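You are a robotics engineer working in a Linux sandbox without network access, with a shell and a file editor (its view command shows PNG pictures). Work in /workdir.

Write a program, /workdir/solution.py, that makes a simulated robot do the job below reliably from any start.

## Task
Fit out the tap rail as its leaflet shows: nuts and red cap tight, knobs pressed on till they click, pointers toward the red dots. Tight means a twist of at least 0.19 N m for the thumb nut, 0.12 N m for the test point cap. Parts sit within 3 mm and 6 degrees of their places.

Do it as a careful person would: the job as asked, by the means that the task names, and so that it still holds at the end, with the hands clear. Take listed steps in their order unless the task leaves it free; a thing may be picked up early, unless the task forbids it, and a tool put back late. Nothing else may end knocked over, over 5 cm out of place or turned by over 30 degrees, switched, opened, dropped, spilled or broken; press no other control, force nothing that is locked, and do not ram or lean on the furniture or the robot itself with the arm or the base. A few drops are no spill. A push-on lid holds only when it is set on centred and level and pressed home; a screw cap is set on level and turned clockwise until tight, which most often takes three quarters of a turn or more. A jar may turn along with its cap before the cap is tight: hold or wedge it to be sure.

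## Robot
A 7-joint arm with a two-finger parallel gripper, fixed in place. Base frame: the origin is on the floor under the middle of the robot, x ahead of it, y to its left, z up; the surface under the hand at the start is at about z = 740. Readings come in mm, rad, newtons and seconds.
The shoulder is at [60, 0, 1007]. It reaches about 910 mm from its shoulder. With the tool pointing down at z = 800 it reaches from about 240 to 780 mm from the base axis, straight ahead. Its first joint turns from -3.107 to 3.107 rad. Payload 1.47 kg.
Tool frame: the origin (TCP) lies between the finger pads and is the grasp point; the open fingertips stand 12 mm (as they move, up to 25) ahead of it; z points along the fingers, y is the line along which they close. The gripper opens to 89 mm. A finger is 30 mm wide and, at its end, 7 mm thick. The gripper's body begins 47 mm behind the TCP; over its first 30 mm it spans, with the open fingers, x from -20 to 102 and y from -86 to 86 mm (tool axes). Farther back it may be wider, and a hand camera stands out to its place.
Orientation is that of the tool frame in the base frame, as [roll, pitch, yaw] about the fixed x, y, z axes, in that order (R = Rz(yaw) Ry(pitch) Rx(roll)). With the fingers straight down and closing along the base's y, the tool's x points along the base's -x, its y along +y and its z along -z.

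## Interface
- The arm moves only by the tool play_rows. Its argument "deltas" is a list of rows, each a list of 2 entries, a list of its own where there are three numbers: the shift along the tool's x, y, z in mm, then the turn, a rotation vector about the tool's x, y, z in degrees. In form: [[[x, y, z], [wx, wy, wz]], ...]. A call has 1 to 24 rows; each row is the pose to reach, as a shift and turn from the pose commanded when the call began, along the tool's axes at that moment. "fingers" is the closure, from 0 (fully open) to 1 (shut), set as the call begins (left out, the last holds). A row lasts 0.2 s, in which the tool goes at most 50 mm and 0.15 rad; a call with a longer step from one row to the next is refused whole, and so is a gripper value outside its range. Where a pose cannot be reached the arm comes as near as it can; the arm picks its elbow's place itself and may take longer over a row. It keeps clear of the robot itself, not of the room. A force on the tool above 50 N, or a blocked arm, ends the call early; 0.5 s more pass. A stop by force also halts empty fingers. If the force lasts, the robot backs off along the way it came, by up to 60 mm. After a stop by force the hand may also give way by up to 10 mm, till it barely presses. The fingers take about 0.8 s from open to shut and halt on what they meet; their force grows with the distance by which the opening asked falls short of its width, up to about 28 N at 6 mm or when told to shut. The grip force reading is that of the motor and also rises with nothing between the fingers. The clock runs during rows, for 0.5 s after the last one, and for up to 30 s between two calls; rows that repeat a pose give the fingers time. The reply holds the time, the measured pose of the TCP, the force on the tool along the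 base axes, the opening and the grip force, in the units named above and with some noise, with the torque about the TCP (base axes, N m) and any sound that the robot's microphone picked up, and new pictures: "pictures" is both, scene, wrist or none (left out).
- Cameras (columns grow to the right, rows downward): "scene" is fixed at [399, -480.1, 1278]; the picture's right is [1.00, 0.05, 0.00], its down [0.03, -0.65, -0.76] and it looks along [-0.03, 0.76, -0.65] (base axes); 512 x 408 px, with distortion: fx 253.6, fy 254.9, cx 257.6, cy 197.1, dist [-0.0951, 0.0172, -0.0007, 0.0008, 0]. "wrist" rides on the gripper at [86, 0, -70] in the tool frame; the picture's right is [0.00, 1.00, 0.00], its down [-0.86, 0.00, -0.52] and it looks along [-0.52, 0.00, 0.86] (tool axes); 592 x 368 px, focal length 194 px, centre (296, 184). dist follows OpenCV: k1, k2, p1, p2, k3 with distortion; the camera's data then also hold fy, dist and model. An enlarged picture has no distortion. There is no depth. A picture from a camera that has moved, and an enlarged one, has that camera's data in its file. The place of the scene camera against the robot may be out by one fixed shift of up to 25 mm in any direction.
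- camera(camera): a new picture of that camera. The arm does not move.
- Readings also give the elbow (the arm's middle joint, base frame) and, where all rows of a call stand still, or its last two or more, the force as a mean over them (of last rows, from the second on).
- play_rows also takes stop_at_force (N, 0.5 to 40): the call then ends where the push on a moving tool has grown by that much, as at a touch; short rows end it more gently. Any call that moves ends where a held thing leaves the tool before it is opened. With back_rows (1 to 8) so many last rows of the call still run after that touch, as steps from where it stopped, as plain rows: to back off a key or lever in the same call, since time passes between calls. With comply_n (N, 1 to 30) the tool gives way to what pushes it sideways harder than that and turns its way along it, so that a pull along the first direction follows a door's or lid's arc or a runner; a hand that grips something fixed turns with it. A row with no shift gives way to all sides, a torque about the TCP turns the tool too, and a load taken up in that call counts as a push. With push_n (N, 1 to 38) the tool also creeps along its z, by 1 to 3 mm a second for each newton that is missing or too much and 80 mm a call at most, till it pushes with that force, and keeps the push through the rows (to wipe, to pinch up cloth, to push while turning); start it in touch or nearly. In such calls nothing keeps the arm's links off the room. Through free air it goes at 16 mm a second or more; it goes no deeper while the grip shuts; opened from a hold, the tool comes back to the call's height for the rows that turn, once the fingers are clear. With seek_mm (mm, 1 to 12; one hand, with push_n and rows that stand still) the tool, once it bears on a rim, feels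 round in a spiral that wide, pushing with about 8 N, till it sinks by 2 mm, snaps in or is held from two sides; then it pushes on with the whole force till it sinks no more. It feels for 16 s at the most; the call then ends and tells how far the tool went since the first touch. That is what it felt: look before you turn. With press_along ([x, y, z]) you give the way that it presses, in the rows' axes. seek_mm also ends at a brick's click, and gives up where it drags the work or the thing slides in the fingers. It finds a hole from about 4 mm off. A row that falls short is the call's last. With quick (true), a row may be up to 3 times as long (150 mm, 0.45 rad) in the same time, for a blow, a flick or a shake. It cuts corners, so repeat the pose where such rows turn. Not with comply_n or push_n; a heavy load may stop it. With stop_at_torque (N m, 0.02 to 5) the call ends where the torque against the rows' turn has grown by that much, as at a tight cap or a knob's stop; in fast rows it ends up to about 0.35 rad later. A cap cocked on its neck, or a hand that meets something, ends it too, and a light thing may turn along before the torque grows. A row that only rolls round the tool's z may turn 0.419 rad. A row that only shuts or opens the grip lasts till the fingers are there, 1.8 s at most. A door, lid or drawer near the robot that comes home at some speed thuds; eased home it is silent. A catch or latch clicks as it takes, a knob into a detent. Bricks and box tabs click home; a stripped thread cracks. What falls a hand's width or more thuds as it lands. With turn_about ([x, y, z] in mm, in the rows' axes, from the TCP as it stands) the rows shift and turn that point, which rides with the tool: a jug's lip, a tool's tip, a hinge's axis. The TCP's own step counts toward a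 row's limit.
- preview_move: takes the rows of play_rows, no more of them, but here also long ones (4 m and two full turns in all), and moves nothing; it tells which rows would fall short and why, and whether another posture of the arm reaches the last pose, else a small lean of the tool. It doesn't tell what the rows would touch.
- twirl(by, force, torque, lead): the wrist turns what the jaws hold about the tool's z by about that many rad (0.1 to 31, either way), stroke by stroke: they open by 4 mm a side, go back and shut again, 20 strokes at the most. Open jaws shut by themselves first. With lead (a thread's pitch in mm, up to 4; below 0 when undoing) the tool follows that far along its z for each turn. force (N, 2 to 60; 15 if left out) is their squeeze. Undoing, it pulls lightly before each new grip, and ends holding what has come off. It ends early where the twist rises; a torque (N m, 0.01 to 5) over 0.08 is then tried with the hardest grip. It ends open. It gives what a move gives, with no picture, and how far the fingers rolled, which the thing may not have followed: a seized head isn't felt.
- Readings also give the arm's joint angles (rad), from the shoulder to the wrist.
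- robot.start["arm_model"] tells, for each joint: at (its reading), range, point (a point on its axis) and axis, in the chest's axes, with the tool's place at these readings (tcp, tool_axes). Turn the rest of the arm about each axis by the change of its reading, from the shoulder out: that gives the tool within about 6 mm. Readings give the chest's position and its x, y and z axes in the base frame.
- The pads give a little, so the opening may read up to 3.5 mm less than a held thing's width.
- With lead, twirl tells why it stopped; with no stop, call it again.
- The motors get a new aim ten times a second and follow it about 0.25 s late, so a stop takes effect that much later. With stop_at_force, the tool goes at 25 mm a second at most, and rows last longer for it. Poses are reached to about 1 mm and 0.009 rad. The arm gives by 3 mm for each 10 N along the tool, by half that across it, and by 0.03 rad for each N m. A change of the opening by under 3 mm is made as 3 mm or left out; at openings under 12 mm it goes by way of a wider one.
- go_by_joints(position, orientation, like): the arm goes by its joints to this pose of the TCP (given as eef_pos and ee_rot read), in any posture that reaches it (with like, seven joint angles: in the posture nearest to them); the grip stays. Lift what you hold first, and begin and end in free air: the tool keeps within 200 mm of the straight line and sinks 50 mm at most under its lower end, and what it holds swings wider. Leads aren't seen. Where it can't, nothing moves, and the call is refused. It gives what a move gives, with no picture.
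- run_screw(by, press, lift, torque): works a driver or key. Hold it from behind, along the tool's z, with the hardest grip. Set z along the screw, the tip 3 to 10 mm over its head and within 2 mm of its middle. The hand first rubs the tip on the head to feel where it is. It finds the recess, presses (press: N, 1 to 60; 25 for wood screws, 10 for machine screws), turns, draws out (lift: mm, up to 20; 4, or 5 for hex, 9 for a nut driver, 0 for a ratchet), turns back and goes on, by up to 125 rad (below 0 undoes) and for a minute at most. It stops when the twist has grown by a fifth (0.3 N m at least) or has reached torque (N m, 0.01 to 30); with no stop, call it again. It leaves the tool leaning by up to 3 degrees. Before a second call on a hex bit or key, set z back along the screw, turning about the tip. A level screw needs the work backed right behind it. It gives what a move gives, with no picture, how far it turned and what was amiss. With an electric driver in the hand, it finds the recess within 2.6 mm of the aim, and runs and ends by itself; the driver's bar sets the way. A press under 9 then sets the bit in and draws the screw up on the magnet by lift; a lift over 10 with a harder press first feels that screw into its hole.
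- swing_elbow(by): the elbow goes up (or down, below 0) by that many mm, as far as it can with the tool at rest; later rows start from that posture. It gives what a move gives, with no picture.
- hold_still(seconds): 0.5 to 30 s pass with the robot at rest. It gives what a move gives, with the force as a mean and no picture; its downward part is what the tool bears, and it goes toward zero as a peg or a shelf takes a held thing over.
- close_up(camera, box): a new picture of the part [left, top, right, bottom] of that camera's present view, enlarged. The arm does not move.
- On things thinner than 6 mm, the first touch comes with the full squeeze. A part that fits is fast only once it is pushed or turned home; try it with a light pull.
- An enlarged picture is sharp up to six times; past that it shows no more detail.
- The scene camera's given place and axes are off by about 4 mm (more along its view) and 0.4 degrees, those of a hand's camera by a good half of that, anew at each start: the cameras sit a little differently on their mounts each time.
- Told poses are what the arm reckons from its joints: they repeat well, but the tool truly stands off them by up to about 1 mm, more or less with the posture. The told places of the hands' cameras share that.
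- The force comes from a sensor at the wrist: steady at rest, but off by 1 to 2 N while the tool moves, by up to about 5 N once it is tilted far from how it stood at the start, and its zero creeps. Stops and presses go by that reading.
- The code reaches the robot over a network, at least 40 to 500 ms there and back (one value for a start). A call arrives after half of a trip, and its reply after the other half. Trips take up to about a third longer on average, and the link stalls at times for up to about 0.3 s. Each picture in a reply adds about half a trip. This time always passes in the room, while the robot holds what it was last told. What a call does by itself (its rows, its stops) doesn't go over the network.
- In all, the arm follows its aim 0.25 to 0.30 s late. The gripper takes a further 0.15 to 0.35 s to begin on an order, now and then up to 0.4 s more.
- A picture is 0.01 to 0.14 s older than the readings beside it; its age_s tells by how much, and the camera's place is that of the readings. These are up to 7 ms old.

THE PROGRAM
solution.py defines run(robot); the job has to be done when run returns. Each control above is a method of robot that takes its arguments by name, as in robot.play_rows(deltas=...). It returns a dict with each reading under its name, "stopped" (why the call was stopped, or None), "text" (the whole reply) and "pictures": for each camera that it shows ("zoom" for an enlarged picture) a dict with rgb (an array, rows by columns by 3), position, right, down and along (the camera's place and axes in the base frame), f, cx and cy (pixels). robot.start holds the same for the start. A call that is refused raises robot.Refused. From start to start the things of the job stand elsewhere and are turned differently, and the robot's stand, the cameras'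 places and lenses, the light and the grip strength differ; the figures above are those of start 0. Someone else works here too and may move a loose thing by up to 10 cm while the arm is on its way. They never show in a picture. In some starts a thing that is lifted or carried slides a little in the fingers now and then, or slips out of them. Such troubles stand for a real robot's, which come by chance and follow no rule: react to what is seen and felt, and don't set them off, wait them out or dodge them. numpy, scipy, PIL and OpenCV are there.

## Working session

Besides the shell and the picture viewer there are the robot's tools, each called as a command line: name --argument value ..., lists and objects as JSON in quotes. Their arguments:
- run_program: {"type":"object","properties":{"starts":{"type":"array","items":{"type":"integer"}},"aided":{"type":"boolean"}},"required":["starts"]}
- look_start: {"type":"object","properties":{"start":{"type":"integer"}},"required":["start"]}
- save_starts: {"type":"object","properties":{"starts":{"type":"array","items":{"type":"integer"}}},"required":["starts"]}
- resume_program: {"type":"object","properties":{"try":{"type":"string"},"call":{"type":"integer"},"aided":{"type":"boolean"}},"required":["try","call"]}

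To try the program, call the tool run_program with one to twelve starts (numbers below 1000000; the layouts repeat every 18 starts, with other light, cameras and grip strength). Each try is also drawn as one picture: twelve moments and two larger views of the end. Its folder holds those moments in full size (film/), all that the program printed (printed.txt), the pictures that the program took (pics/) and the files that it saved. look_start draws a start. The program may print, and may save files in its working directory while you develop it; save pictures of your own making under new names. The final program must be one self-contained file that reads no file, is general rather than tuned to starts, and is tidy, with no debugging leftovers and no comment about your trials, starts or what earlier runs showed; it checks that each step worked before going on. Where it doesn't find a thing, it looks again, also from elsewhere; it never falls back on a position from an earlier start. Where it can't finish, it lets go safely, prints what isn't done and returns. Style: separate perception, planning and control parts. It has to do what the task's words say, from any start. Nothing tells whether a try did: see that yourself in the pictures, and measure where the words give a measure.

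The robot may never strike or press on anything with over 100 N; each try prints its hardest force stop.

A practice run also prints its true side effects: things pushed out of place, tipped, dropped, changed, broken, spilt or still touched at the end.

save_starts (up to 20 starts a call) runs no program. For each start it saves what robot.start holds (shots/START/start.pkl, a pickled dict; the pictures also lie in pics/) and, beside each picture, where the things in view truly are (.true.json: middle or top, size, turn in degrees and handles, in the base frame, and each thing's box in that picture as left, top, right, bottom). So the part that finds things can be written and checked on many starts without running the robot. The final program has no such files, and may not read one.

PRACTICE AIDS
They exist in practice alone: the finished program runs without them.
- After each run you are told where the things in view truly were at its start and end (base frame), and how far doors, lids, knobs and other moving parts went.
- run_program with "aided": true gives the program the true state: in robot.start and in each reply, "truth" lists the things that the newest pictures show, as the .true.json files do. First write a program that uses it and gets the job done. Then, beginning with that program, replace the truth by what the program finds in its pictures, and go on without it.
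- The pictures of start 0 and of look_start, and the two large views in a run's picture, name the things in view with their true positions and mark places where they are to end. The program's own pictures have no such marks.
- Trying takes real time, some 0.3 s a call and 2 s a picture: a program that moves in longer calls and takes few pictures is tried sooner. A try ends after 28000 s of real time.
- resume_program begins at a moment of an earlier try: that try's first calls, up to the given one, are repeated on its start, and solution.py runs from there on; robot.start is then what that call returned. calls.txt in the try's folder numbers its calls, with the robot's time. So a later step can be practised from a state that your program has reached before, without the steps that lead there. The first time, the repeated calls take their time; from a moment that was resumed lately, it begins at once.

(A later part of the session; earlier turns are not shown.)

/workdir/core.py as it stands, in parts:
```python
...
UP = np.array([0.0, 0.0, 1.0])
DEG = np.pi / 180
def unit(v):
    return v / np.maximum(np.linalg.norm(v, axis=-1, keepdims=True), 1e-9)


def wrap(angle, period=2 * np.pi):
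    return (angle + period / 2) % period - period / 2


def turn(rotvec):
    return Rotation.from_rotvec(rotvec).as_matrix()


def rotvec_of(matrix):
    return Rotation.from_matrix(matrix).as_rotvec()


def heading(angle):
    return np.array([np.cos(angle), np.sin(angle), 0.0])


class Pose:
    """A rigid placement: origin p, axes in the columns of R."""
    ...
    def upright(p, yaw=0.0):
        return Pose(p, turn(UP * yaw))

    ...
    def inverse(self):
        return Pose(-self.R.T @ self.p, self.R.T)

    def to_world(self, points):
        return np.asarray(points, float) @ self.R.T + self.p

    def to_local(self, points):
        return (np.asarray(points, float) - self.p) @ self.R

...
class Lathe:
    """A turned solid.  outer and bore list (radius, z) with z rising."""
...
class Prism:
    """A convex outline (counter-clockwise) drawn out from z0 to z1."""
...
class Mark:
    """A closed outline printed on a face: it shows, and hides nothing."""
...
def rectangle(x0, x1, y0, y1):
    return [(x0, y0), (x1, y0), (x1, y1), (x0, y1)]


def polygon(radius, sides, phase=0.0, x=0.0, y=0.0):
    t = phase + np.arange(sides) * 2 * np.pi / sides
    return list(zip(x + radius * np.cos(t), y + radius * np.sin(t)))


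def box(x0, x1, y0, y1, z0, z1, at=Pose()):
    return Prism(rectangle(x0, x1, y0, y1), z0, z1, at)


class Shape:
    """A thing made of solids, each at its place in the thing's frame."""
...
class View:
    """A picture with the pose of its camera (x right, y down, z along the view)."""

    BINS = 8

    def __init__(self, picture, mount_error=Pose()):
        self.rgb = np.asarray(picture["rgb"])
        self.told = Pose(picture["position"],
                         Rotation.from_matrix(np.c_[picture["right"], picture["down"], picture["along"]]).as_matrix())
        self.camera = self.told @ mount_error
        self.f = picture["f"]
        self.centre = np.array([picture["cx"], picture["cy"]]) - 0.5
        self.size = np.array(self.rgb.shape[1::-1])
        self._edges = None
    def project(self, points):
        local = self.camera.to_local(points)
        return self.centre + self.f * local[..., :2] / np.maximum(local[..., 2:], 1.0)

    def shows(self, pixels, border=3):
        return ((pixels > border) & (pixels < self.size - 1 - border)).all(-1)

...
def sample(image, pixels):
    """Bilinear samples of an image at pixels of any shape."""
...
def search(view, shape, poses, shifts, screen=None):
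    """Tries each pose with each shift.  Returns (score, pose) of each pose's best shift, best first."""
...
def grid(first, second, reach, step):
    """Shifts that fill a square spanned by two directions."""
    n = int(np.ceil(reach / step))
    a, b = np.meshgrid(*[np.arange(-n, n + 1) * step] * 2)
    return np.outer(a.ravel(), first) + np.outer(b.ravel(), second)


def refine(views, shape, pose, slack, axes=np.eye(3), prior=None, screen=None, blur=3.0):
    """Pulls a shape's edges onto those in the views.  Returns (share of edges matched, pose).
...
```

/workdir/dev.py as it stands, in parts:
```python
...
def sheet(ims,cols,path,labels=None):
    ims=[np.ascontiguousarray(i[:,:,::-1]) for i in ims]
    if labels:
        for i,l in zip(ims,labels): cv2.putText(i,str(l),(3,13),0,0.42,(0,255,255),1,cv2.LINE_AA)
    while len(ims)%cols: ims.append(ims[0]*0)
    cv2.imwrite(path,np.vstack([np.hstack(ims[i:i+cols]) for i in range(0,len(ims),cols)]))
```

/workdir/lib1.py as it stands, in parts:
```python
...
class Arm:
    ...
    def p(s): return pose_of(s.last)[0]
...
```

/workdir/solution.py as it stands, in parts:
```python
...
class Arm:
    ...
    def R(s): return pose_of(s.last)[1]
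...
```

View /workdir/tmp/a.png

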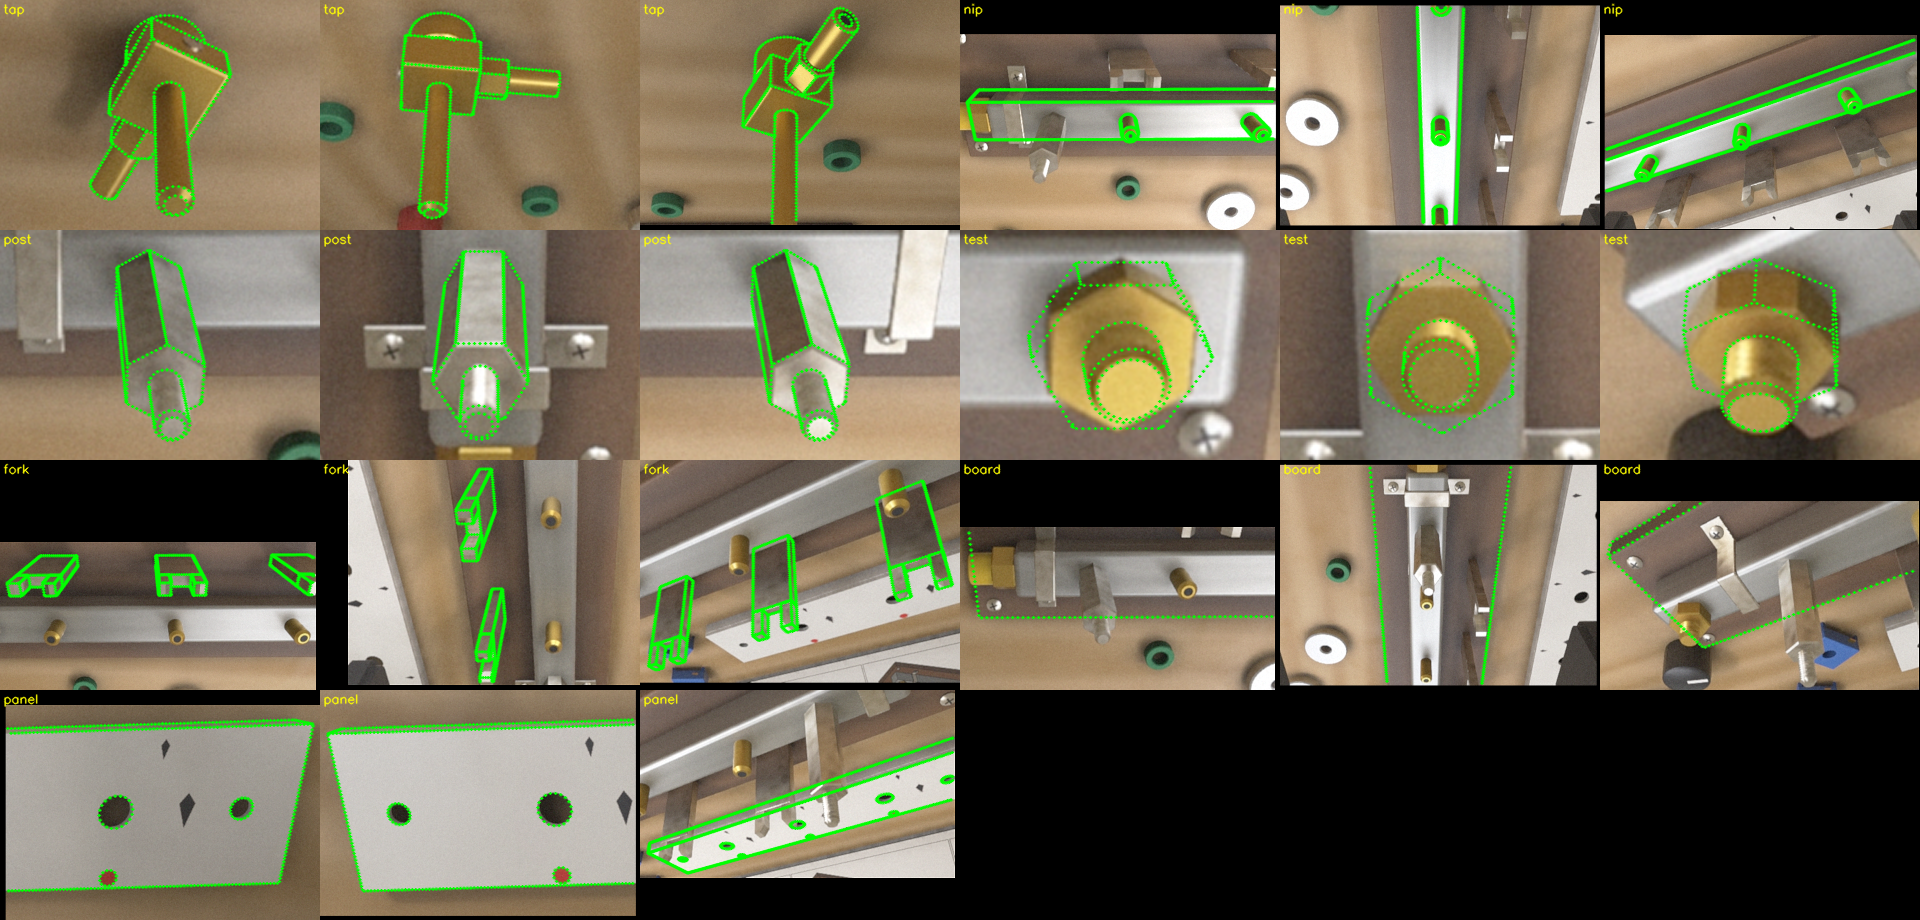

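```bash
cd /workdir; cat > src/12_things.py <<'EOF'
# The rail's frame: origin on the bench under the middle nipple, x toward the
# test point, y toward the forks.  A part's frame: origin in the middle of its
# foot, axes as the rail's once the part is fitted.

TAP_XS = (-70.0, 0.0, 70.0)
POST_XS = (-112.0, 122.0)
TEST_POINT_X = 178.0
BOARD = box(-175, 205, -35, 52.5, 0, 10)
TUBE = box(-160, 194, -11.5, 11.5, 10, 32)
ALONG_Y = turn([-np.pi / 2, 0, 0])


def nipple(x):
    return [Lathe([(4.35, 32), (4.35, 49.6), (3.0, 51.3)], [(2.05, 51.3)], Pose([x, 0, 0]))]


def fork(x):
    return [box(x - 11, x + 11, 30, 36, 10, 52.5), box(x - 11, x - 5.3, 30, 36, 52.5, 66),
            box(x + 5.3, x + 11, 30, 36, 52.5, 66)]


def post(x):
    return [Prism(polygon(7.55, 6, np.pi / 6), 32, 77.7, Pose([x, 0, 0])),
            Lathe([(2.85, 77.7), (2.85, 91.4), (2.05, 92.2)], at=Pose([x, 0, 0]))]


def test_point(x):
    return [Prism(polygon(10.2, 6, np.pi / 6), 32, 41, Pose([x, 0, 0])),
            Lathe([(4.9, 41), (4.9, 49.2), (3.95, 50.2)], at=Pose([x, 0, 0]))]


RAIL = Shape([BOARD, TUBE, *test_point(TEST_POINT_X), *post(POST_XS[0]), *post(POST_XS[1]),
              *(solid for x in TAP_XS for solid in nipple(x) + fork(x))], step=2.5)
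RAIL_PINS = Shape([*test_point(TEST_POINT_X), *post(POST_XS[0]), *post(POST_XS[1]),
                   *(solid for x in TAP_XS for solid in nipple(x))], step=0.8)

CAP = Shape([Lathe([(11.6, 0.1), (11.6, 14.4), (10.8, 15.2)], smooth=[1])], 0.8)
SEAL = Shape([Lathe([(9, 0.4), (9, 7.3), (8.4, 8)], [(4.85, 0), (4.85, 7.35), (5.5, 8)])], 0.7)
TAP = Shape([Lathe([(11.7, 0), (11.7, 12.3)]), box(-11.6, 11.6, -12.5, 12.5, 12.3, 25.5),
             Lathe([(3.9, 25.5), (3.9, 70.9), (2.5, 72.3)]),
             Prism(polygon(7, 6, np.pi / 6), 12.5, 22.6, Pose([0, 0, 18.1], ALONG_Y)),
             Lathe([(4.35, 22.6), (4.35, 40.6)], [(2.2, 40.6)], Pose([0, 0, 18.1], ALONG_Y))])
SWITCH = Shape([box(-15.35, 15.35, -12.85, 12.85, 3.9, 12.85), Mark(polygon(4.65, 20), 12.85),
                box(-15.35, -13.4, -12.85, 12.85, 0, 3.9), box(13.4, 15.35, -12.85, 12.85, 0, 3.9)], 0.9)
PANEL = Shape([box(-130, 140, -27, 27, 8, 10.5), box(-130, 140, -27, -25, 0, 8), box(-130, 140, 25, 27, 0, 8),
               *(Mark(polygon(5.65, 20, 0, x), 10.5) for x in TAP_XS),
               *(Mark(polygon(3.7, 16, 0, x), 10.5) for x in POST_XS),
               *(Mark(polygon(3.0, 12, 0, x, 23.35), 10.5) for x in TAP_XS)], 4.0)
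NUT = Shape([Lathe([(7.5, 0), (7.5, 5.4), (13, 5.41), (13, 13.35), (12.35, 14)],
                   [(3.3, 0), (3.3, 13.35), (3.95, 14)])], 0.8)
BEZEL = Shape([Lathe([(18.5, 0.8), (18.5, 6.8), (17.5, 8)], [(4.6, 0), (4.6, 6.8), (5.45, 8)])], 1.0)
KNOB_BODY = Shape([Lathe([(17, 0.2), (17, 24.1), (15.2, 25.3)], smooth=[2])], 1.0)
KNOB = Shape(KNOB_BODY.solids + [Mark(rectangle(-1.45, 1.45, 0.8, 15.2), 26)], 1.0)


EOF
cat > src/24_rail.py <<'EOF'
class Plan:
    """A square grid of cells over the bench, in the axes of a pose."""

    def __init__(self, frame, xs, ys, cell):
        self.frame, self.cell, self.corner = frame, cell, np.array([xs[0], ys[0]], float)
        x, y = np.meshgrid(np.arange(*xs, cell), np.arange(*ys, cell))
        self.points = frame.to_world(np.stack([x, y, np.zeros_like(x)], -1))

    def picture(self, view, height=0.0):
        """The view as it falls on the level at this height, and where it covers the grid."""
        points = self.points + UP * height
        pixels = view.project(points)
        covered = view.shows(pixels) & (view.camera.to_local(points)[..., 2] > 10)
        fine = self.cell * view.f / abs(view.camera.p[2] - points[0, 0, 2])
        smooth = cv2.GaussianBlur(view.rgb.astype(np.float32), (0, 0), max(0.6, 0.35 * fine))
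        return sample(smooth, pixels), covered


def tints(rgb):
    """Log brightness, redness (red over green) and yellowness (green over blue)."""
    red, green, blue = np.moveaxis(np.log(rgb + 4.0), -1, 0)
    return (red + green + blue) / 3, red - green, green - blue


def guess_rails(view, bench_z, count=3):
    """Likely poses of the rail: long dark boards with bare wood on both sides."""
    plan = Plan(Pose([0, 0, bench_z]), (-950, 950), (-950, 950), 6.0)
    rgb, covered = plan.picture(view, 10)
    light, red, yellow = tints(rgb)
    wood = ((red > 0.18) & (red < 0.5) & (yellow > 0.3) & (yellow < 0.85) & covered).astype(np.float32)
    around = cv2.blur(light * wood, (41, 41)) / (cv2.blur(wood, (41, 41)) + 1e-3)
    dark = np.clip((around - light) / 0.4, 0, 1) * covered
    u, v = np.meshgrid(*[np.arange(-36, 37) * plan.cell] * 2)
    found = []
    for yaw in np.arange(0, 180, 4) * DEG:
        along, across = u * np.cos(yaw) + v * np.sin(yaw), v * np.cos(yaw) - u * np.sin(yaw)

        def mean(image, inside):
            return cv2.filter2D(image.astype(np.float32), -1, (inside / inside.sum()).astype(np.float32))

        long = abs(along) < 190
        score = mean(dark, long & (abs(across) < 44)) - mean(dark, (abs(along) < 215) & (abs(across) < 70)) * 0.8
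        for side in (-1, 1):
            score *= np.maximum(mean(wood * (1 - dark), long & (abs(side * across - 62) < 14)), 0) ** 0.5
        best = np.unravel_index(score.argmax(), score.shape)
        found.append((score[best], plan.points[best], yaw))
    guesses = []
    for score, middle, yaw in sorted(found, key=lambda f: -f[0]):
        if len(guesses) < count and all(np.linalg.norm(middle - g.p) > 80 for g in guesses):
            guesses.append(Pose.upright(middle, yaw))
    return guesses


EOF
cat > mkcore <<'EOF'
#!/bin/bash
cd /workdir; cat src/[0-4]*.py > core.py
EOF
chmod +x mkcore; ./mkcore; cat > tmp/t.py <<'EOF'
from core import *; from dev import *
import time
ims=[]
for s in range(18):
    d=pickle.load(open(f'shots/{s}/start.pkl','rb')); t=time.time()
    v=View(d['pictures']['scene']); g=guess_rails(v,740); w=View(d['pictures']['wrist']); gw=guess_rails(w,740)
    print(s,g[0].p[:2],round(g[0].yaw/DEG),gw[0].p[:2],round(gw[0].yaw/DEG),round(time.time()-t,1))
EOF
./py tmp/t.py
```

```text
0 [604.  22.] 88 [646. 280.] 68 1.4
1 [598.  40.] 92 [592.  88.] 92 1.4
2 [ 142. -560.] 0 [ 142. -548.] 0 1.3
3 [610. 100.] 92 [502. 604.] 88 1.3
4 [ 106. -548.] 0 [ 100. -548.] 0 1.4
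5 [ 148. -542.] 0 [ 670. -464.] 176 1.9
6 [652. -44.] 88 [646. -68.] 88 2.1
7 [598.   4.] 88 [598.  16.] 88 2.0
8 [592.  40.] 92 [598.  52.] 92 1.5
9 [616.  52.] 92 [598.  46.] 92 1.3
10 [610. 100.] 88 [586. 118.] 88 1.8
11 [622. 160.] 88 [598. 160.] 92 1.9
12 [  -2. -554.] 0 [ 310. -590.] 160 1.8
13 [604. 166.] 92 [634. 370.] 64 1.9
14 [646.  52.] 92 [640.  64.] 92 1.3
15 [598. 148.] 92 [604. 148.] 92 1.3
16 [ 166. -554.] 0 [  94. -554.] 0 1.4
17 [652. 106.] 92 [640. 106.] 92 1.4
```

```bash
cd /workdir; python3 - <<'EOF'
s=open('src/00_head.py').read()
s=s.replace("    return Rotation.from_rotvec(rotvec).as_matrix()\n","    return cv2.Rodrigues(np.array(rotvec, float))[0]\n")
open('src/00_head.py','w').write(s)
s=open('src/20_view.py').read()
s=s.replace('''z along the view)."""

    BINS = 8

''','''z along the view)."""

''')
open('src/20_view.py','w').write(s)
EOF
cat > src/30_arm_model.py <<'EOF'
# =============================================================================
# Planning
# =============================================================================

FULL_GAP = 88.8
CAMERA_IN_TOOL = np.array([86.0, 0.0, -70.0])


def tool_down(yaw, lean=0.0):
    """Tool axes with the camera toward yaw; a positive lean points the fingers that way too."""
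    x = heading(yaw)
    return np.c_[x, np.cross(-UP, x), -UP] @ turn([0, lean, 0])


def tip_ahead(gap):
    """How far the fingertips stand ahead of the TCP; they swing on an arc."""
    return np.sqrt(53.0 ** 2 - ((gap - 19) / 2) ** 2) - 27.8


def hand_boxes(gap):
    """The hand as boxes (x from, x to, |y| from, |y| to, z of the front face) that reach back."""
    half, tip = gap / 2, tip_ahead(gap)
    elbow_y, elbow_z = np.interp(gap, [0, 22, 62, 89], [53, 63, 79, 87]), np.interp(
        gap, [0, 22, 40, 62, 89], [-37, -42, -47, -55, -66])
    boxes = [(-16, 16, half, half + 7, tip), (-9, 9, half, half + 14, tip - 9),
             (-15, 15, half - 2, half + 17, tip - 39), (-22, 32, 0, 51, -47), (-38, 38, 0, 51, -105),
             (-57, 0, 0, 18, -79), (72, 112, 0, 15, -65), (0, 80, 0, 12, -86), (-70, 70, 0, 70, -160)]
    for share in np.arange(6) / 6:
        boxes.append((-8, 8, half, half + 18 + (share + 1 / 6) * (elbow_y - half - 18),
                      tip - 43 + share * (elbow_z - tip + 43)))
    return np.array(boxes, float)


def hand_clearance(points, tool, gap):
    """Least distance from the hand to these points, below zero where one lies inside it."""
    x, y, z = tool.to_local(points).T
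    near = (abs(x) < 170) & (abs(y) < 150)
    if not near.any():
        return 60.0
    x, y, z = x[near, None], abs(y[near, None]), z[near, None]
    x0, x1, y0, y1, front = hand_boxes(gap).T
    outside = np.stack([np.maximum(x0 - x, x - x1), np.maximum(np.where(y0 > 0, y0 - y, -99), y - y1), z - front])
    distance = np.linalg.norm(np.maximum(outside, 0), axis=0) + np.minimum(outside.max(0), 0)
    return min(60.0, distance.min())


def finger_screen(gap):
    """The fingers as a shape, to tell what they hide from the camera."""
    half, tip = gap / 2, tip_ahead(gap)
    solids = []
    for side in (-1, 1):
        for x, thick, back, front in ((16, 7, 40, 0), (9, 14, 45, 9), (15, 18, 70, 39)):
            y0, y1 = sorted((side * (half + 1), side * (half + thick)))
            solids.append(box(-x, x, y0, y1, tip - back, tip - front))
    return Shape(solids)


class Kinematics:
    """The arm as the robot describes it, kept in one upright posture."""

    WRIST_LIMIT = 2.9
    STRAIGHTEST_ELBOW = 0.62

    def __init__(self, start):
        model = start["arm_model"]
        chest = Pose(start["chest position"], np.transpose(start["chest axes"]))
        self.rest, self.limits = np.array(model["at"]), np.array(model["range"])
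        self.points = chest.to_world(model["point"])
        self.axes = unit(np.array(model["axis"]) @ chest.R.T)
        self.tool = tool_pose(start)
        self.shoulder = self.points[0]

    def bearing(self, point):
        return np.arctan2(*(point - self.shoulder)[1::-1])

    def radius(self, point):
        return np.hypot(*(point - self.shoulder)[:2])

    def forward(self, joints):
        """The tool's pose and its Jacobian."""
        link, points, axes = Pose(), [], []
        for point, axis, angle in zip(self.points, self.axes, joints - self.rest):
            points.append(link.to_world(point))
            axes.append(link.R @ axis)
            spin = turn(axis * angle)
            link = link @ Pose(point - spin @ point, spin)
        tool = link @ self.tool
        return tool, np.vstack([np.cross(axes, tool.p - np.array(points)).T, np.transpose(axes)])

    def solve(self, goal):
        """Joint angles for a tool pose, or None where it is out of comfortable reach."""
        wrist = goal.p - 247 * goal.R[:, 2]
        if np.linalg.norm(wrist - self.shoulder) > 740:
            return None
        bearing = self.bearing(wrist)
        joints = np.array([bearing, 0.3, 0, 1.5, 0, 1.3, wrap(bearing - goal.yaw)])
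        for _ in range(25):
            tool, jacobian = self.forward(joints)
            error = np.r_[(goal.p - tool.p) / 300, cv2.Rodrigues(goal.R @ tool.R.T)[0].ravel()]
            if abs(error).max() < 5e-4:
                joints[6] = wrap(joints[6])
                inside = (joints > self.limits[:, 0] + 0.1).all() and (joints < self.limits[:, 1] - 0.1).all()
                easy = abs(joints[6]) < self.WRIST_LIMIT and joints[3] > self.STRAIGHTEST_ELBOW and joints[5] > 0.2
                return joints if inside and easy else None
            jacobian[:3] /= 300
            jacobian[:, 2] = 0
            step = jacobian.T @ np.linalg.solve(jacobian @ jacobian.T + 1e-4 * np.eye(6), error)
            joints = joints + step * min(1, 0.5 / abs(step).max())
        return None


def tool_pose(reading):
    return Pose(reading["eef_pos"], Rotation.from_euler("xyz", reading["ee_rot"]).as_matrix())


def viewpoint(target, axes, distance, sight):
    """The tool pose that puts the target this far from the camera, at the angle sight from the tool's z."""
    line = np.array([-np.sin(sight), 0, np.cos(sight)])
    return Pose(target - axes @ (CAMERA_IN_TOOL + distance * line), axes)


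EOF
cat > src/40_arm.py <<'EOF'
# =============================================================================
# Control
# =============================================================================


class Setback(Exception):
    """A step did not work; it may be tried again."""


class Arm:
    """Moves the robot and keeps track of its readings."""

    GIVE = np.array([0.15, 0.15, 0.3])

    def __init__(self, robot):
        self.robot = robot
        self.kinematics = Kinematics(robot.start)
        self.aim = tool_pose(robot.start)
        self.tare = np.zeros(3)
        self.closure = 1 - robot.start["finger_gap"] / FULL_GAP
        self.take(robot.start)

    def take(self, reading):
        """Notes a reading and keeps the commanded pose in step with it."""
        self.reading, self.pose = reading, tool_pose(reading)
        self.gap, self.joints = reading["finger_gap"], np.array(reading["joint angles"])
        self.force = np.array(reading.get("mean force") or reading["ft_force"], float) - self.tare
        load = self.force if np.linalg.norm(self.force) > 2.5 else np.zeros(3)
        unloaded = self.pose.p - self.pose.R @ (self.GIVE * (self.pose.R.T @ load))
        askew = np.clip(rotvec_of(self.aim.R @ self.pose.R.T), -0.006, 0.006)
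        self.aim = Pose(unloaded + np.clip(self.aim.p - unloaded, -0.7, 0.7), turn(askew) @ self.pose.R)
        return reading

    def play(self, poses, **options):
        """Runs through these tool poses, one a row."""
        rows = []
        for pose in poses:
            move = self.aim.inverse() @ pose
            rows.append([move.p.tolist(), np.degrees(rotvec_of(move.R)).tolist()])
        reading = self.robot.play_rows(deltas=rows, **options)
        self.aim = poses[-1]
        return self.take(reading)

    def line(self, goal, step=40.0, **options):
        """Goes straight to a pose, step mm a row.  Returns why it was stopped, or None."""
        start = self.aim
        spin = rotvec_of(goal.R @ start.R.T)
        count = max(1, int(np.ceil(max(np.linalg.norm(goal.p - start.p) / step, np.linalg.norm(spin) / 0.13))))
        poses = [Pose(start.p + share * (goal.p - start.p), turn(share * spin) @ start.R)
                 for share in np.arange(1, count + 1) / count]
        for first in range(0, count, 24):
            stopped = self.play(poses[first:first + 24], **options)["stopped"]
            if stopped:
                return stopped
        return None

    def swing(self, goal):
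        """Goes to a pose by the joints, through free air."""
        joints = self.kinematics.solve(goal)
        if joints is None:
            raise Setback("a pose is out of reach")
        reading = self.robot.go_by_joints(position=goal.p.tolist(), like=joints.tolist(),
                                          orientation=Rotation.from_matrix(goal.R).as_euler("xyz").tolist())
        self.aim = goal
        return self.take(reading)["stopped"]

    def rest(self, rows=3, **options):
        return self.play([self.aim] * rows, **options)

    def zero_force(self):
        self.rest()
        self.tare = self.tare + self.force
        self.force = np.zeros(3)

    def set_gap(self, gap):
        self.closure = float(np.clip(1 - gap / FULL_GAP, 0, 1))
        self.rest(1, fingers=self.closure)


class HandCamera:
    """Takes pictures with the wrist camera."""

    def __init__(self, robot, arm):
        self.robot, self.arm = robot, arm
        self.whole = View(robot.start["pictures"]["wrist"])
        self.mount = arm.pose.inverse() @ self.whole.told
        self.mount_error = Pose()

    def look(self, target, zoom):
        """A picture enlarged about a point; it carries the tool's pose and opening."""
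        local = (self.arm.pose @ self.mount @ self.mount_error).to_local(target)
        middle = self.whole.centre + self.whole.f * local[:2] / max(local[2], 1.0)
        size = self.whole.size / np.clip(zoom, 1, 6)
        corner = np.clip(middle - size / 2, 0, self.whole.size - size)
        if zoom <= 1:
            picture = self.robot.camera(camera="wrist")["pictures"]["wrist"]
        else:
            picture = self.robot.close_up(camera="wrist", box=np.r_[corner, corner + size].tolist())["pictures"]["zoom"]
        view = View(picture, self.mount_error)
        view.tool, view.gap = view.told @ self.mount.inverse(), self.arm.gap
        return view


EOF
./mkcore; cat core.py > solution.py; cat >> solution.py <<'EOF'
import pickle
def pack(v): return dict(rgb=v.rgb,position=v.told.p,right=v.told.R[:,0],down=v.told.R[:,1],along=v.told.R[:,2],f=v.f,cx=v.centre[0]+.5,cy=v.centre[1]+.5,tp=v.tool.p,tR=v.tool.R,gap=v.gap)
def run(robot):
    arm=Arm(robot); cam=HandCamera(robot,arm); K=arm.kinematics; S={}
    g=guess_rails(View(robot.start['pictures']['scene']),740)[0]
    yaw=g.yaw+np.pi/2
    if np.cos(yaw-K.bearing(g.p))<0: yaw+=np.pi
    arm.swing(viewpoint(g.p,tool_down(yaw,18*DEG),350,18*DEG))
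    v=cam.look(g.p,1.6); S['rail']=pack(v)
    poses=[Pose.upright(g.p-Pose.upright(g.p,g.yaw+a).R@[15,9,0],g.yaw+a) for f in (0,np.pi) for a in f+np.arange(-6,7,2)*DEG]
    res=search(v,RAIL,poses,grid(heading(g.yaw),heading(g.yaw+np.pi/2),60,4))
    sc,rail=refine([v],RAIL,res[0][1],np.array([8,8,3,0,0,.1]),blur=4)
    print('rail',[round(float(r[0]),2) for r in res[:6]],round(sc,2),np.round(rail.p,1),round(rail.yaw/DEG,1))
    S['railpose']=(rail.p,rail.R)
    for j,y in enumerate((70,-170)):
        for i,x in enumerate((-290,0,290)[::1-2*j]):
            P=rail.to_world([x,y,0])
            for lean in (18,26,34,42):
                T=viewpoint(P,tool_down(rail.yaw+np.pi/2,lean*DEG),340,18*DEG)
                if K.solve(T) is not None: break
            else: print('no view',x,y); continue
            arm.swing(T); S[f'sur{j}{i}']=pack(cam.look(P,1.9))
    for i,(yw,lean,d,sight,x) in enumerate(((0,0,170,10,0),(0,-20,170,30,0),(60,0,140,30,-35),(130,0,150,25,-35),(90,25,200,20,35),(-60,0,140,30,35),(-130,0,150,25,35),(-90,-20,200,25,-35))):
        P=rail.to_world([x,0,50])
        T=viewpoint(P,tool_down(rail.yaw+np.pi/2+yw*DEG,lean*DEG),d,sight*DEG)
        T.p[2]=max(T.p[2],740+165)
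        if K.solve(T) is None: print('no cal',i); continue
        arm.swing(T); S[f'cal{i}']=pack(cam.look(P,2.6))
    pickle.dump(S,open('store.pkl','wb'))
EOF
```

```text
(no output)
```

run_program --starts '[0,1,2]'

```text
start 0: the program ran to its end; ended at 52 s after 30 calls; force stops 0; side effects: none; picture: runs/009_start0/film.png
truly, at the start (base frame, mm): tap seal middle [527.0, 81.0, 744.0], turned 171.0 degrees; gas tap middle [403.0, 159.0, 776.0], turned 63.0 degrees; spark switch middle [693.0, -119.0, 746.0], turned -149.0 degrees; bezel middle [475.0, -59.0, 744.0], turned -173.0 degrees; tap seal middle [475.0, 177.0, 744.0], turned -173.0 degrees; gas tap middle [558.0, 278.0, 776.0], turned -160.0 degrees; spark switch middle [755.0, -149.0, 746.0], turned -118.0 degrees; bezel middle [507.0, 1.0, 744.0], turned -18.0 degrees; tap seal middle [412.0, 267.0, 744.0], turned 102.0 degrees; gas tap middle [702.0, 264.0, 776.0], turned -140.0 degrees; spark switch middle [407.0, 60.0, 746.0], turned -143.0 degrees; bezel middle [515.0, -194.0, 744.0], turned -81.0 degrees; control panel middle [713.0, 55.0, 745.0], turned -88.0 degrees; control knob middle [507.0, -288.0, 753.0], turned 78.0 degrees; control knob middle [704.0, -270.0, 753.0], turned -100.0 degrees; control knob middle [656.0, -211.0, 753.0], turned -20.0 degrees
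truly, at the end (base frame, mm): tap seal middle [527.0, 81.0, 744.0], turned 171.0 degrees; gas tap middle [403.0, 159.0, 776.0], turned 63.0 degrees; spark switch middle [693.0, -119.0, 746.0], turned -149.0 degrees; bezel middle [475.0, -59.0, 744.0], turned -173.0 degrees; tap seal middle [475.0, 177.0, 744.0], turned -173.0 degrees; gas tap middle [558.0, 278.0, 776.0], turned -160.0 degrees; spark switch middle [755.0, -149.0, 746.0], turned -118.0 degrees; bezel middle [507.0, 1.0, 744.0], turned -18.0 degrees; tap seal middle [412.0, 267.0, 744.0], turned 102.0 degrees; gas tap middle [702.0, 264.0, 776.0], turned -140.0 degrees; spark switch middle [407.0, 60.0, 746.0], turned -143.0 degrees; bezel middle [515.0, -194.0, 744.0], turned -81.0 degrees; control panel middle [713.0, 55.0, 745.0], turned -88.0 degrees; control knob middle [507.0, -288.0, 753.0], turned 78.0 degrees; control knob middle [704.0, -270.0, 753.0], turned -100.0 degrees; control knob middle [656.0, -211.0, 753.0], turned -20.0 degrees
rail [0.53, 0.47, 0.46, 0.36, 0.36, 0.34] 0.53 [596.   13.8 744.3] -89.8

start 1: the program ran to its end; ended at 42 s after 30 calls; force stops 0; side effects: none; picture: runs/009_start1/film.png
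truly, at the start (base frame, mm): tap seal middle [413.0, 285.0, 744.0], turned -92.0 degrees; gas tap middle [483.0, 227.0, 776.0], turned -131.0 degrees; spark switch middle [738.0, -76.0, 746.0], turned 146.0 degrees; bezel middle [499.0, -33.0, 744.0], turned -5.0 degrees; tap seal middle [465.0, 111.0, 744.0], turned -131.0 degrees; gas tap middle [749.0, 308.0, 776.0], turned 142.0 degrees; spark switch middle [496.0, 59.0, 746.0], turned 133.0 degrees; bezel middle [496.0, -235.0, 744.0], turned 122.0 degrees; tap seal middle [522.0, 163.0, 744.0], turned 145.0 degrees; gas tap middle [562.0, 243.0, 776.0], turned -150.0 degrees; spark switch middle [683.0, -128.0, 746.0], turned 40.0 degrees; bezel middle [510.0, -145.0, 744.0], turned -92.0 degrees; control panel middle [725.0, 116.0, 745.0], turned -98.0 degrees; control knob middle [565.0, -236.0, 753.0], turned 90.0 degrees; control knob middle [633.0, -192.0, 753.0], turned -166.0 degrees; control knob middle [696.0, -248.0, 753.0], turned 41.0 degrees
truly, at the end (base frame, mm): tap seal middle [413.0, 285.0, 744.0], turned -92.0 degrees; gas tap middle [483.0, 227.0, 776.0], turned -131.0 degrees; spark switch middle [738.0, -76.0, 746.0], turned 146.0 degrees; bezel middle [499.0, -33.0, 744.0], turned -5.0 degrees; tap seal middle [465.0, 111.0, 744.0], turned -131.0 degrees; gas tap middle [749.0, 308.0, 776.0], turned 142.0 degrees; spark switch middle [496.0, 59.0, 746.0], turned 133.0 degrees; bezel middle [496.0, -235.0, 744.0], turned 122.0 degrees; tap seal middle [522.0, 163.0, 744.0], turned 145.0 degrees; gas tap middle [562.0, 243.0, 776.0], turned -150.0 degrees; spark switch middle [683.0, -128.0, 746.0], turned 40.0 degrees; bezel middle [510.0, -145.0, 744.0], turned -92.0 degrees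; control panel middle [725.0, 116.0, 745.0], turned -98.0 degrees; control knob middle [565.0, -236.0, 753.0], turned 90.0 degrees; control knob middle [633.0, -192.0, 753.0], turned -166.0 degrees; control knob middle [696.0, -248.0, 753.0], turned 41.0 degrees
rail [0.59, 0.47, 0.46, 0.42, 0.38, 0.37] 0.54 [592.5  64.6 740.2] -90.2

start 2: the program crashed; ended at 14 s after 11 calls; force stops 0; side effects: none; picture: runs/009_start2/film.png
truly, at the start (base frame, mm): gas tap middle [401.0, -563.0, 776.0], turned 103.0 degrees; spark switch middle [172.0, -480.0, 746.0], turned -139.0 degrees; bezel middle [312.0, -398.0, 744.0], turned -104.0 degrees; tap seal middle [384.0, -333.0, 744.0], turned 32.0 degrees; gas tap middle [167.0, -346.0, 776.0], turned -49.0 degrees; spark switch middle [-47.0, -695.0, 746.0], turned 143.0 degrees; bezel middle [60.0, -420.0, 744.0], turned 165.0 degrees; tap seal middle [434.0, -635.0, 744.0], turned 168.0 degrees; gas tap middle [486.0, -396.0, 776.0], turned -40.0 degrees; spark switch middle [-126.0, -684.0, 746.0], turned 168.0 degrees; bezel middle [135.0, -417.0, 744.0], turned 84.0 degrees; control panel middle [202.0, -664.0, 745.0], turned 179.0 degrees; control knob middle [-116.0, -623.0, 753.0], turned -33.0 degrees; control knob middle [-147.0, -516.0, 753.0], turned 45.0 degrees; control knob middle [-35.0, -483.0, 753.0], turned 84.0 degrees; thumb nut middle [246.0, -466.0, 747.0], turned -40.0 degrees
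truly, at the end (base frame, mm): tap seal middle [300.0, -460.0, 744.0], turned 41.0 degrees; gas tap middle [401.0, -563.0, 776.0], turned 103.0 degrees; spark switch middle [172.0, -480.0, 746.0], turned -139.0 degrees; bezel middle [312.0, -398.0, 744.0], turned -104.0 degrees; tap seal middle [384.0, -333.0, 744.0], turned 32.0 degrees; gas tap middle [167.0, -346.0, 776.0], turned -49.0 degrees; spark switch middle [-47.0, -695.0, 746.0], turned 143.0 degrees; bezel middle [60.0, -420.0, 744.0], turned 165.0 degrees; tap seal middle [434.0, -635.0, 744.0], turned 168.0 degrees; gas tap middle [486.0, -396.0, 776.0], turned -40.0 degrees; spark switch middle [-126.0, -684.0, 746.0], turned 168.0 degrees; bezel middle [135.0, -417.0, 744.0], turned 84.0 degrees; control panel middle [202.0, -664.0, 745.0], turned 179.0 degrees; control knob middle [-116.0, -623.0, 753.0], turned -33.0 degrees; control knob middle [-147.0, -516.0, 753.0], turned 45.0 degrees; control knob middle [-35.0, -483.0, 753.0], turned 84.0 degrees
rail [0.62, 0.49, 0.46, 0.39, 0.39, 0.38] 0.6 [ 164.9 -542.4  742.6] 179.7
Traceback (most recent call last):
  File "solution.py", line 750, in run
    arm.swing(T); S[f'sur{j}{i}']=pack(cam.look(P,1.9))
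    ~~~~~~~~~^^^
  File "solution.py", line 687, in swing
    reading = self.robot.go_by_joints(position=goal.p.tolist(), like=joints.tolist(),
Refused: it found no way there; nothing moved
```

```bash
cd /workdir; cat > tmp/t.py <<'EOF'
from core import *; from dev import *
d=pickle.load(open('shots/2/start.pkl','rb')); K=Kinematics(d)
rail=Pose.upright([164.9,-542.4,742.6],179.7*DEG)
for j,y in enumerate((70,-170)):
    for i,x in enumerate((-290,0,290)[::1-2*j]):
        P=rail.to_world([x,y,0])
        for lean in (18,26,34,42):
            T=viewpoint(P,tool_down(rail.yaw+np.pi/2,lean*DEG),340,18*DEG)
            q=K.solve(T)
            if q is not None: break
        print(j,i,lean,T.p,q)
print(K.limits)
S=pickle.load(open('runs/009_start1/store.pkl','rb'))
ks=['rail']+[k for k in S if k[:3] in('sur','cal')]
sheet([cv2.resize(S[k]['rgb'],(444,276),interpolation=cv2.INTER_AREA) for k in ks],4,'tmp/a.png',ks)
EOF
./py tmp/t.py; cat runs/009_start2/calls.txt | tr '\n' ';'
```

```text
0 0 18 [ 454.84 -553.76  989.45] [-0.89  0.54  0.    1.32 -0.23  1.04  0.77]
0 1 18 [ 164.85 -552.24  989.45] [-1.36  0.08  0.    1.98 -0.09  0.77  0.27]
0 2 18 [-125.15 -550.72  989.45] [-1.93  0.15  0.    1.89  0.15  0.81 -0.44]
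1 0 18 [-123.89 -310.73  989.45] [-2.2  -0.59  0.    2.59  0.23  0.9  -0.75]
1 1 18 [ 166.11 -312.24  989.45] [-1.17 -0.75  0.    2.7  -0.15  0.91  0.48]
1 2 18 [ 456.1  -313.76  989.45] [-0.57 -0.02  0.    2.06 -0.33  0.95  1.18]
[[-3.05  3.05]
 [-2.02  2.06]
 [-3.05  3.05]
 [-0.05  3.16]
 [-3.05  3.05]
 [-1.66  3.11]
 [-3.05  3.05]]
1 3.0 s go_by_joints;2 3.1 s close_up;3 8.1 s go_by_joints;4 8.2 s close_up;5 10.5 s go_by_joints;6 10.5 s close_up;7 12.1 s go_by_joints;8 12.2 s close_up;9 13.8 s go_by_joints;10 13.9 s close_up;
```

View /workdir/tmp/a.png

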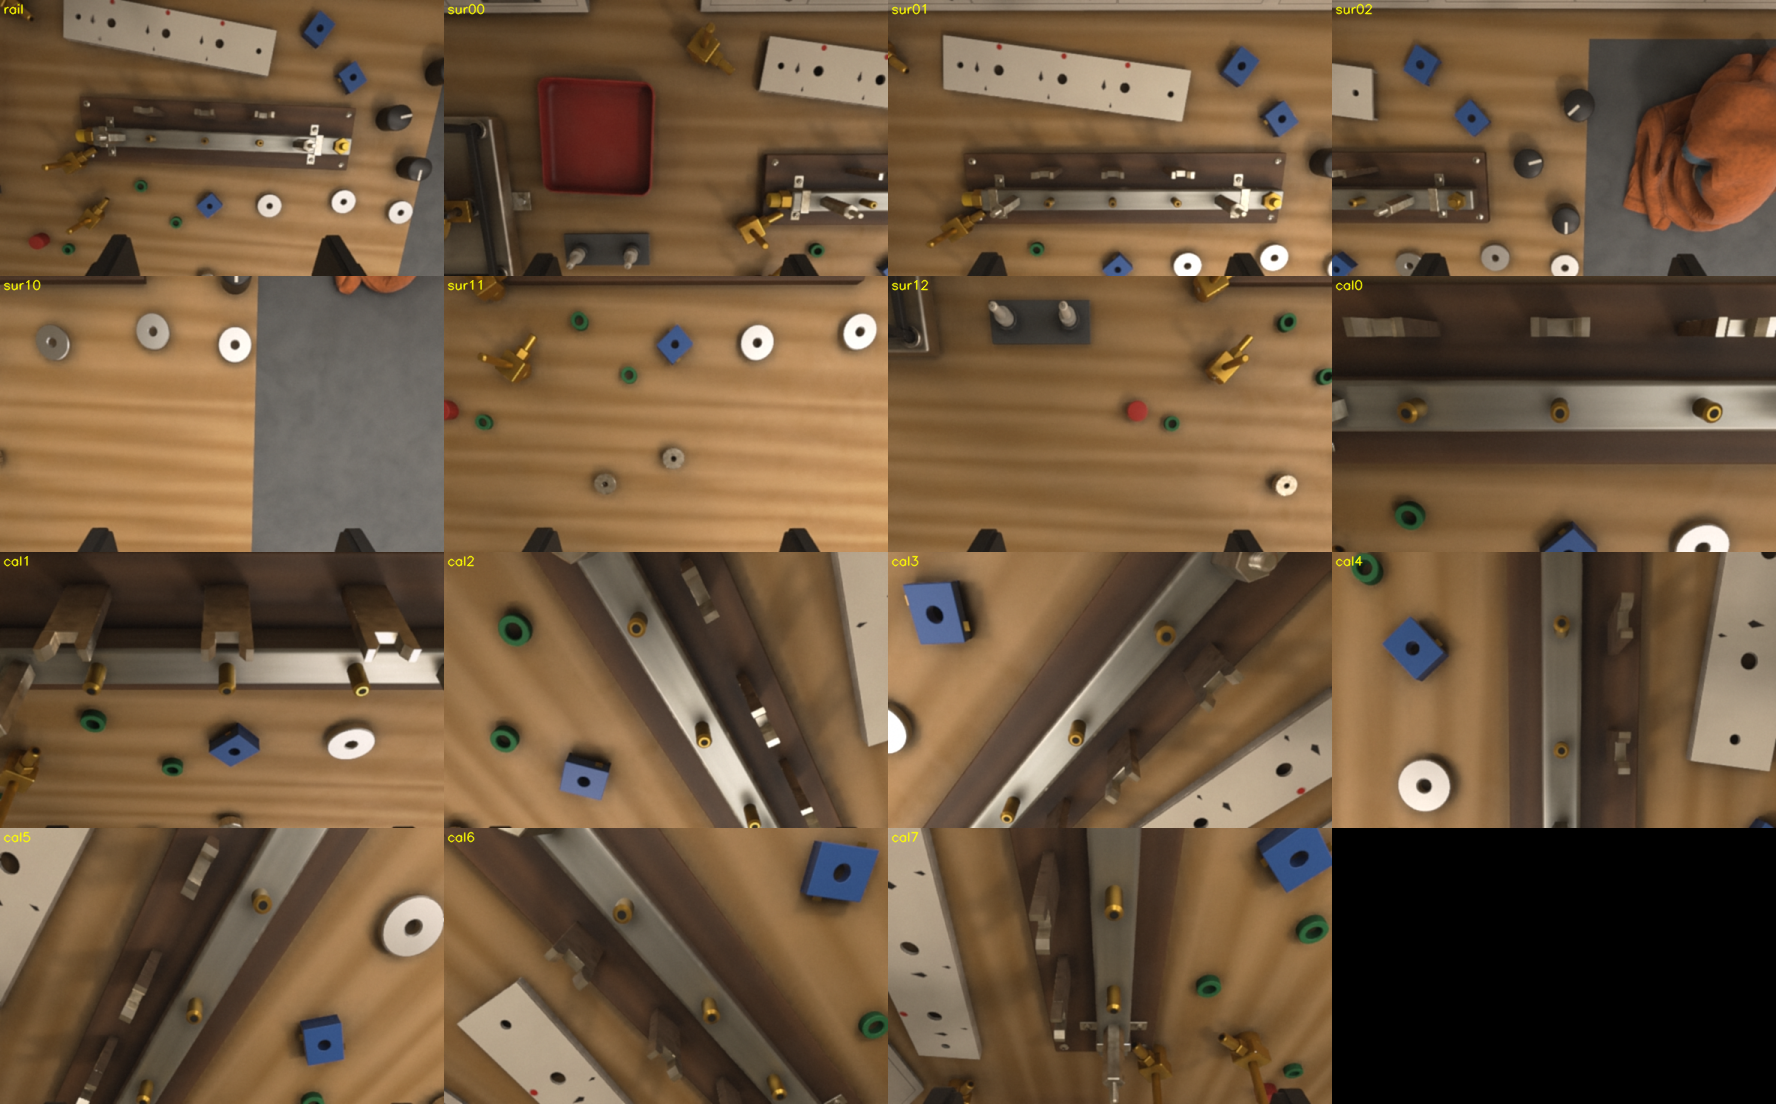

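```bash
cd /workdir; python3 - <<'EOF'
s=open('src/30_arm_model.py').read()
s=s.replace('''    WRIST_LIMIT = 2.9
    STRAIGHTEST_ELBOW = 0.62
''','''    EASY = np.array([(-2.9, 2.9), (-0.55, 1.9), (-1, 1), (0.62, 2.9), (-2.9, 2.9), (0.2, 2.9), (-2.9, 2.9)])
''')
s=s.replace('''                inside = (joints > self.limits[:, 0] + 0.1).all() and (joints < self.limits[:, 1] - 0.1).all()
                easy = abs(joints[6]) < self.WRIST_LIMIT and joints[3] > self.STRAIGHTEST_ELBOW and joints[5] > 0.2
                return joints if inside and easy else None
''','''                return joints if ((joints > self.EASY[:, 0]) & (joints < self.EASY[:, 1])).all() else None
''')
s=s.replace('''self.rest, self.limits = np.array(model["at"]), np.array(model["range"])''','''self.rest = np.array(model["at"])''')
open('src/30_arm_model.py','w').write(s)
s=open('src/40_arm.py').read()
s=s.replace('''        reading = self.robot.go_by_joints(position=goal.p.tolist(), like=joints.tolist(),
                                          orientation=Rotation.from_matrix(goal.R).as_euler("xyz").tolist())
        self.aim = goal
''','''        try:
            reading = self.robot.go_by_joints(position=goal.p.tolist(), like=joints.tolist(),
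                                              orientation=Rotation.from_matrix(goal.R).as_euler("xyz").tolist())
        except self.robot.Refused:
            return self.follow(self.kinematics.sweep(self.aim, self.joints, goal, joints))
        self.aim = goal
''')
s=s.replace('''                 for share in np.arange(1, count + 1) / count]
        for first in range(0, count, 24):
''','''                 for share in np.arange(1, count + 1) / count]
        return self.follow(poses, **options)

    def follow(self, poses, **options):
        for first in range(0, len(poses), 24):
''')
open('src/40_arm.py','w').write(s)
s=open('src/30_arm_model.py').read()
s=s.replace('''        return None


def tool_pose''','''        return None

    def sweep(self, start, start_joints, goal, goal_joints):
        """Tool poses for rows that go round the shoulder and keep the wrist off its stop."""
        swing = wrap(self.bearing(goal.p) - self.bearing(start.p))
        roll = swing - (goal_joints[6] - start_joints[6])
        roll += wrap(goal.yaw - start.yaw - roll)
        lean = rotvec_of(turn(-UP * roll) @ goal.R @ start.R.T)
        count = int(max(abs(swing) * 750 + np.linalg.norm(goal.p - start.p), 350 * (abs(roll) + np.linalg.norm(lean))) / 45) + 1
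        poses = []
        for share in np.arange(1, count + 1) / count:
            radius = (1 - share) * self.radius(start.p) + share * self.radius(goal.p)
            point = self.shoulder + radius * heading(self.bearing(start.p) + share * swing)
            point[2] = (1 - share) * start.p[2] + share * goal.p[2]
            poses.append(Pose(point, turn(UP * roll * share) @ turn(lean * share) @ start.R))
        return poses


def tool_pose''')
open('src/30_arm_model.py','w').write(s)
EOF
cat >> src/24_rail.py <<'EOF'
def fit_rail(view, guess):
    """The rail's pose from a view from above, given a rough guess of its middle.  Returns (score, pose)."""
    board_middle = np.append(BOARD.outline.mean(0), 0)
    poses = [Pose.upright(guess.p - turn(UP * yaw) @ board_middle, yaw)
             for flip in (0, np.pi) for yaw in guess.yaw + flip + np.arange(-8, 9, 2) * DEG]
    results = search(view, RAIL, poses, grid(heading(guess.yaw), heading(guess.yaw + np.pi / 2), 70, 4))
    if not results:
        return 0.0, guess
    fits = [refine([view], RAIL, pose, np.array([8, 8, 3, 0, 0, 0.1]), blur=4) for _, pose in results[:3]]
    return max(fits, key=lambda fit: fit[0])


def calibrate(views, rail):
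    """Finds how the camera sits off its told place, from the nipples seen from several sides.

    Returns the camera's error, the rail's pose and the misfit that is left (mm).
    """
    sightings = []
    for view in views:
        across = view.camera.R
        results = search(view, RAIL, [rail], grid(across[:, 0], across[:, 1], 12, 1.0))
        if not results:
            continue
        _, seen = refine([view], RAIL, results[0][1], np.array([2, 2, 3, 0.005, 0.005, 0.01]), across, blur=4)
        for x in TAP_XS:
            tip = np.array([x, 0, 51.3])
            if view.shows(view.project(seen.to_world(tip)), 25):
                score, pose = refine([view], Shape(nipple(x), 0.6), seen, np.array([1, 1, 0, 0, 0, 0]), across)
                if score > 0.35:
                    sightings.append((view, tip, view.project(pose.to_world(tip))))
    if len(sightings) < 8:
        return Pose(), rail, np.inf
    spread = np.array([2.5] * 3 + [0.005] * 3 + [10, 10, 10, 0.001, 0.001, 0.05])

    def unpack(values):
        v = values * spread
        return Pose(v[:3], turn(v[3:6])), Pose(rail.p + v[6:9], turn(v[9:]) @ rail.R)

    def misfits(values):
        error, pose = unpack(values)
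        gaps = []
        for view, tip, pixel in sightings:
            local = (view.told @ error).to_local(pose.to_world(tip))
            gaps.append(local[:2] - (pixel - view.centre) / view.f * local[2])
        return np.r_[np.ravel(gaps) / 0.2, values]

    best = least_squares(misfits, np.zeros(12), loss="soft_l1", f_scale=1.5)
    error, pose = unpack(best.x)
    return error, Pose.upright(pose.p, pose.yaw), 0.2 * np.percentile(abs(best.fun[:-12]), 75)


EOF
./mkcore; cat core.py > solution.py; cat >> solution.py <<'EOF'
import pickle
def pack(v): return dict(rgb=v.rgb,position=v.told.p,right=v.told.R[:,0],down=v.told.R[:,1],along=v.told.R[:,2],f=v.f,cx=v.centre[0]+.5,cy=v.centre[1]+.5,tp=v.tool.p,tR=v.tool.R,gap=v.gap)
def run(robot):
    arm=Arm(robot); cam=HandCamera(robot,arm); K=arm.kinematics; S={}
    g=guess_rails(View(robot.start['pictures']['scene']),740)[0]
    yaw=g.yaw+np.pi/2
    if np.cos(yaw-K.bearing(g.p))<0: yaw+=np.pi
    arm.swing(viewpoint(g.p,tool_down(yaw,18*DEG),350,18*DEG))
    v=cam.look(g.p,1.6); S['rail']=pack(v)
    sc,rail=fit_rail(v,g); V=[]
    for i,(yw,lean,d,sight,x) in enumerate(((0,0,170,10,0),(0,-20,170,30,0),(60,0,140,30,-35),(130,0,150,25,-35),(90,25,200,20,35),(-60,0,140,30,35),(-130,0,150,25,35),(-90,-20,200,25,-35))):
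        P=rail.to_world([x,0,50])
        T=viewpoint(P,tool_down(rail.yaw+np.pi/2+yw*DEG,lean*DEG),d,sight*DEG)
        T.p[2]=max(T.p[2],740+165)
        if K.solve(T) is None: print('no cal',i); continue
        arm.swing(T); V.append(cam.look(P,2.6)); S[f'cal{i}']=pack(V[-1])
    err,rail,mis=calibrate(V,rail); cam.mount_error=err
    print('rail',round(sc,2),np.round(rail.p,1),round(rail.yaw/DEG,2),'err',np.round(err.p,2),np.round(rotvec_of(err.R)*100,2),round(mis,2))
    S['railpose']=(rail.p,rail.R); S['err']=(err.p,err.R)
    for j,y in enumerate((85,-150)):
        for i,x in enumerate((-290,0,290)[::1-2*j]):
            P=rail.to_world([x,y,0])
            for lean in (18,10,26,0,34,-10,42):
                T=viewpoint(P,tool_down(rail.yaw+np.pi/2,lean*DEG),340,18*DEG)
                if K.solve(T) is not None: break
            else: print('no view',x,y); continue
            arm.swing(T); S[f'sur{j}{i}']=pack(cam.look(P,1.8))
    pickle.dump(S,open('store.pkl','wb'))
EOF
```

```text
(no output)
```

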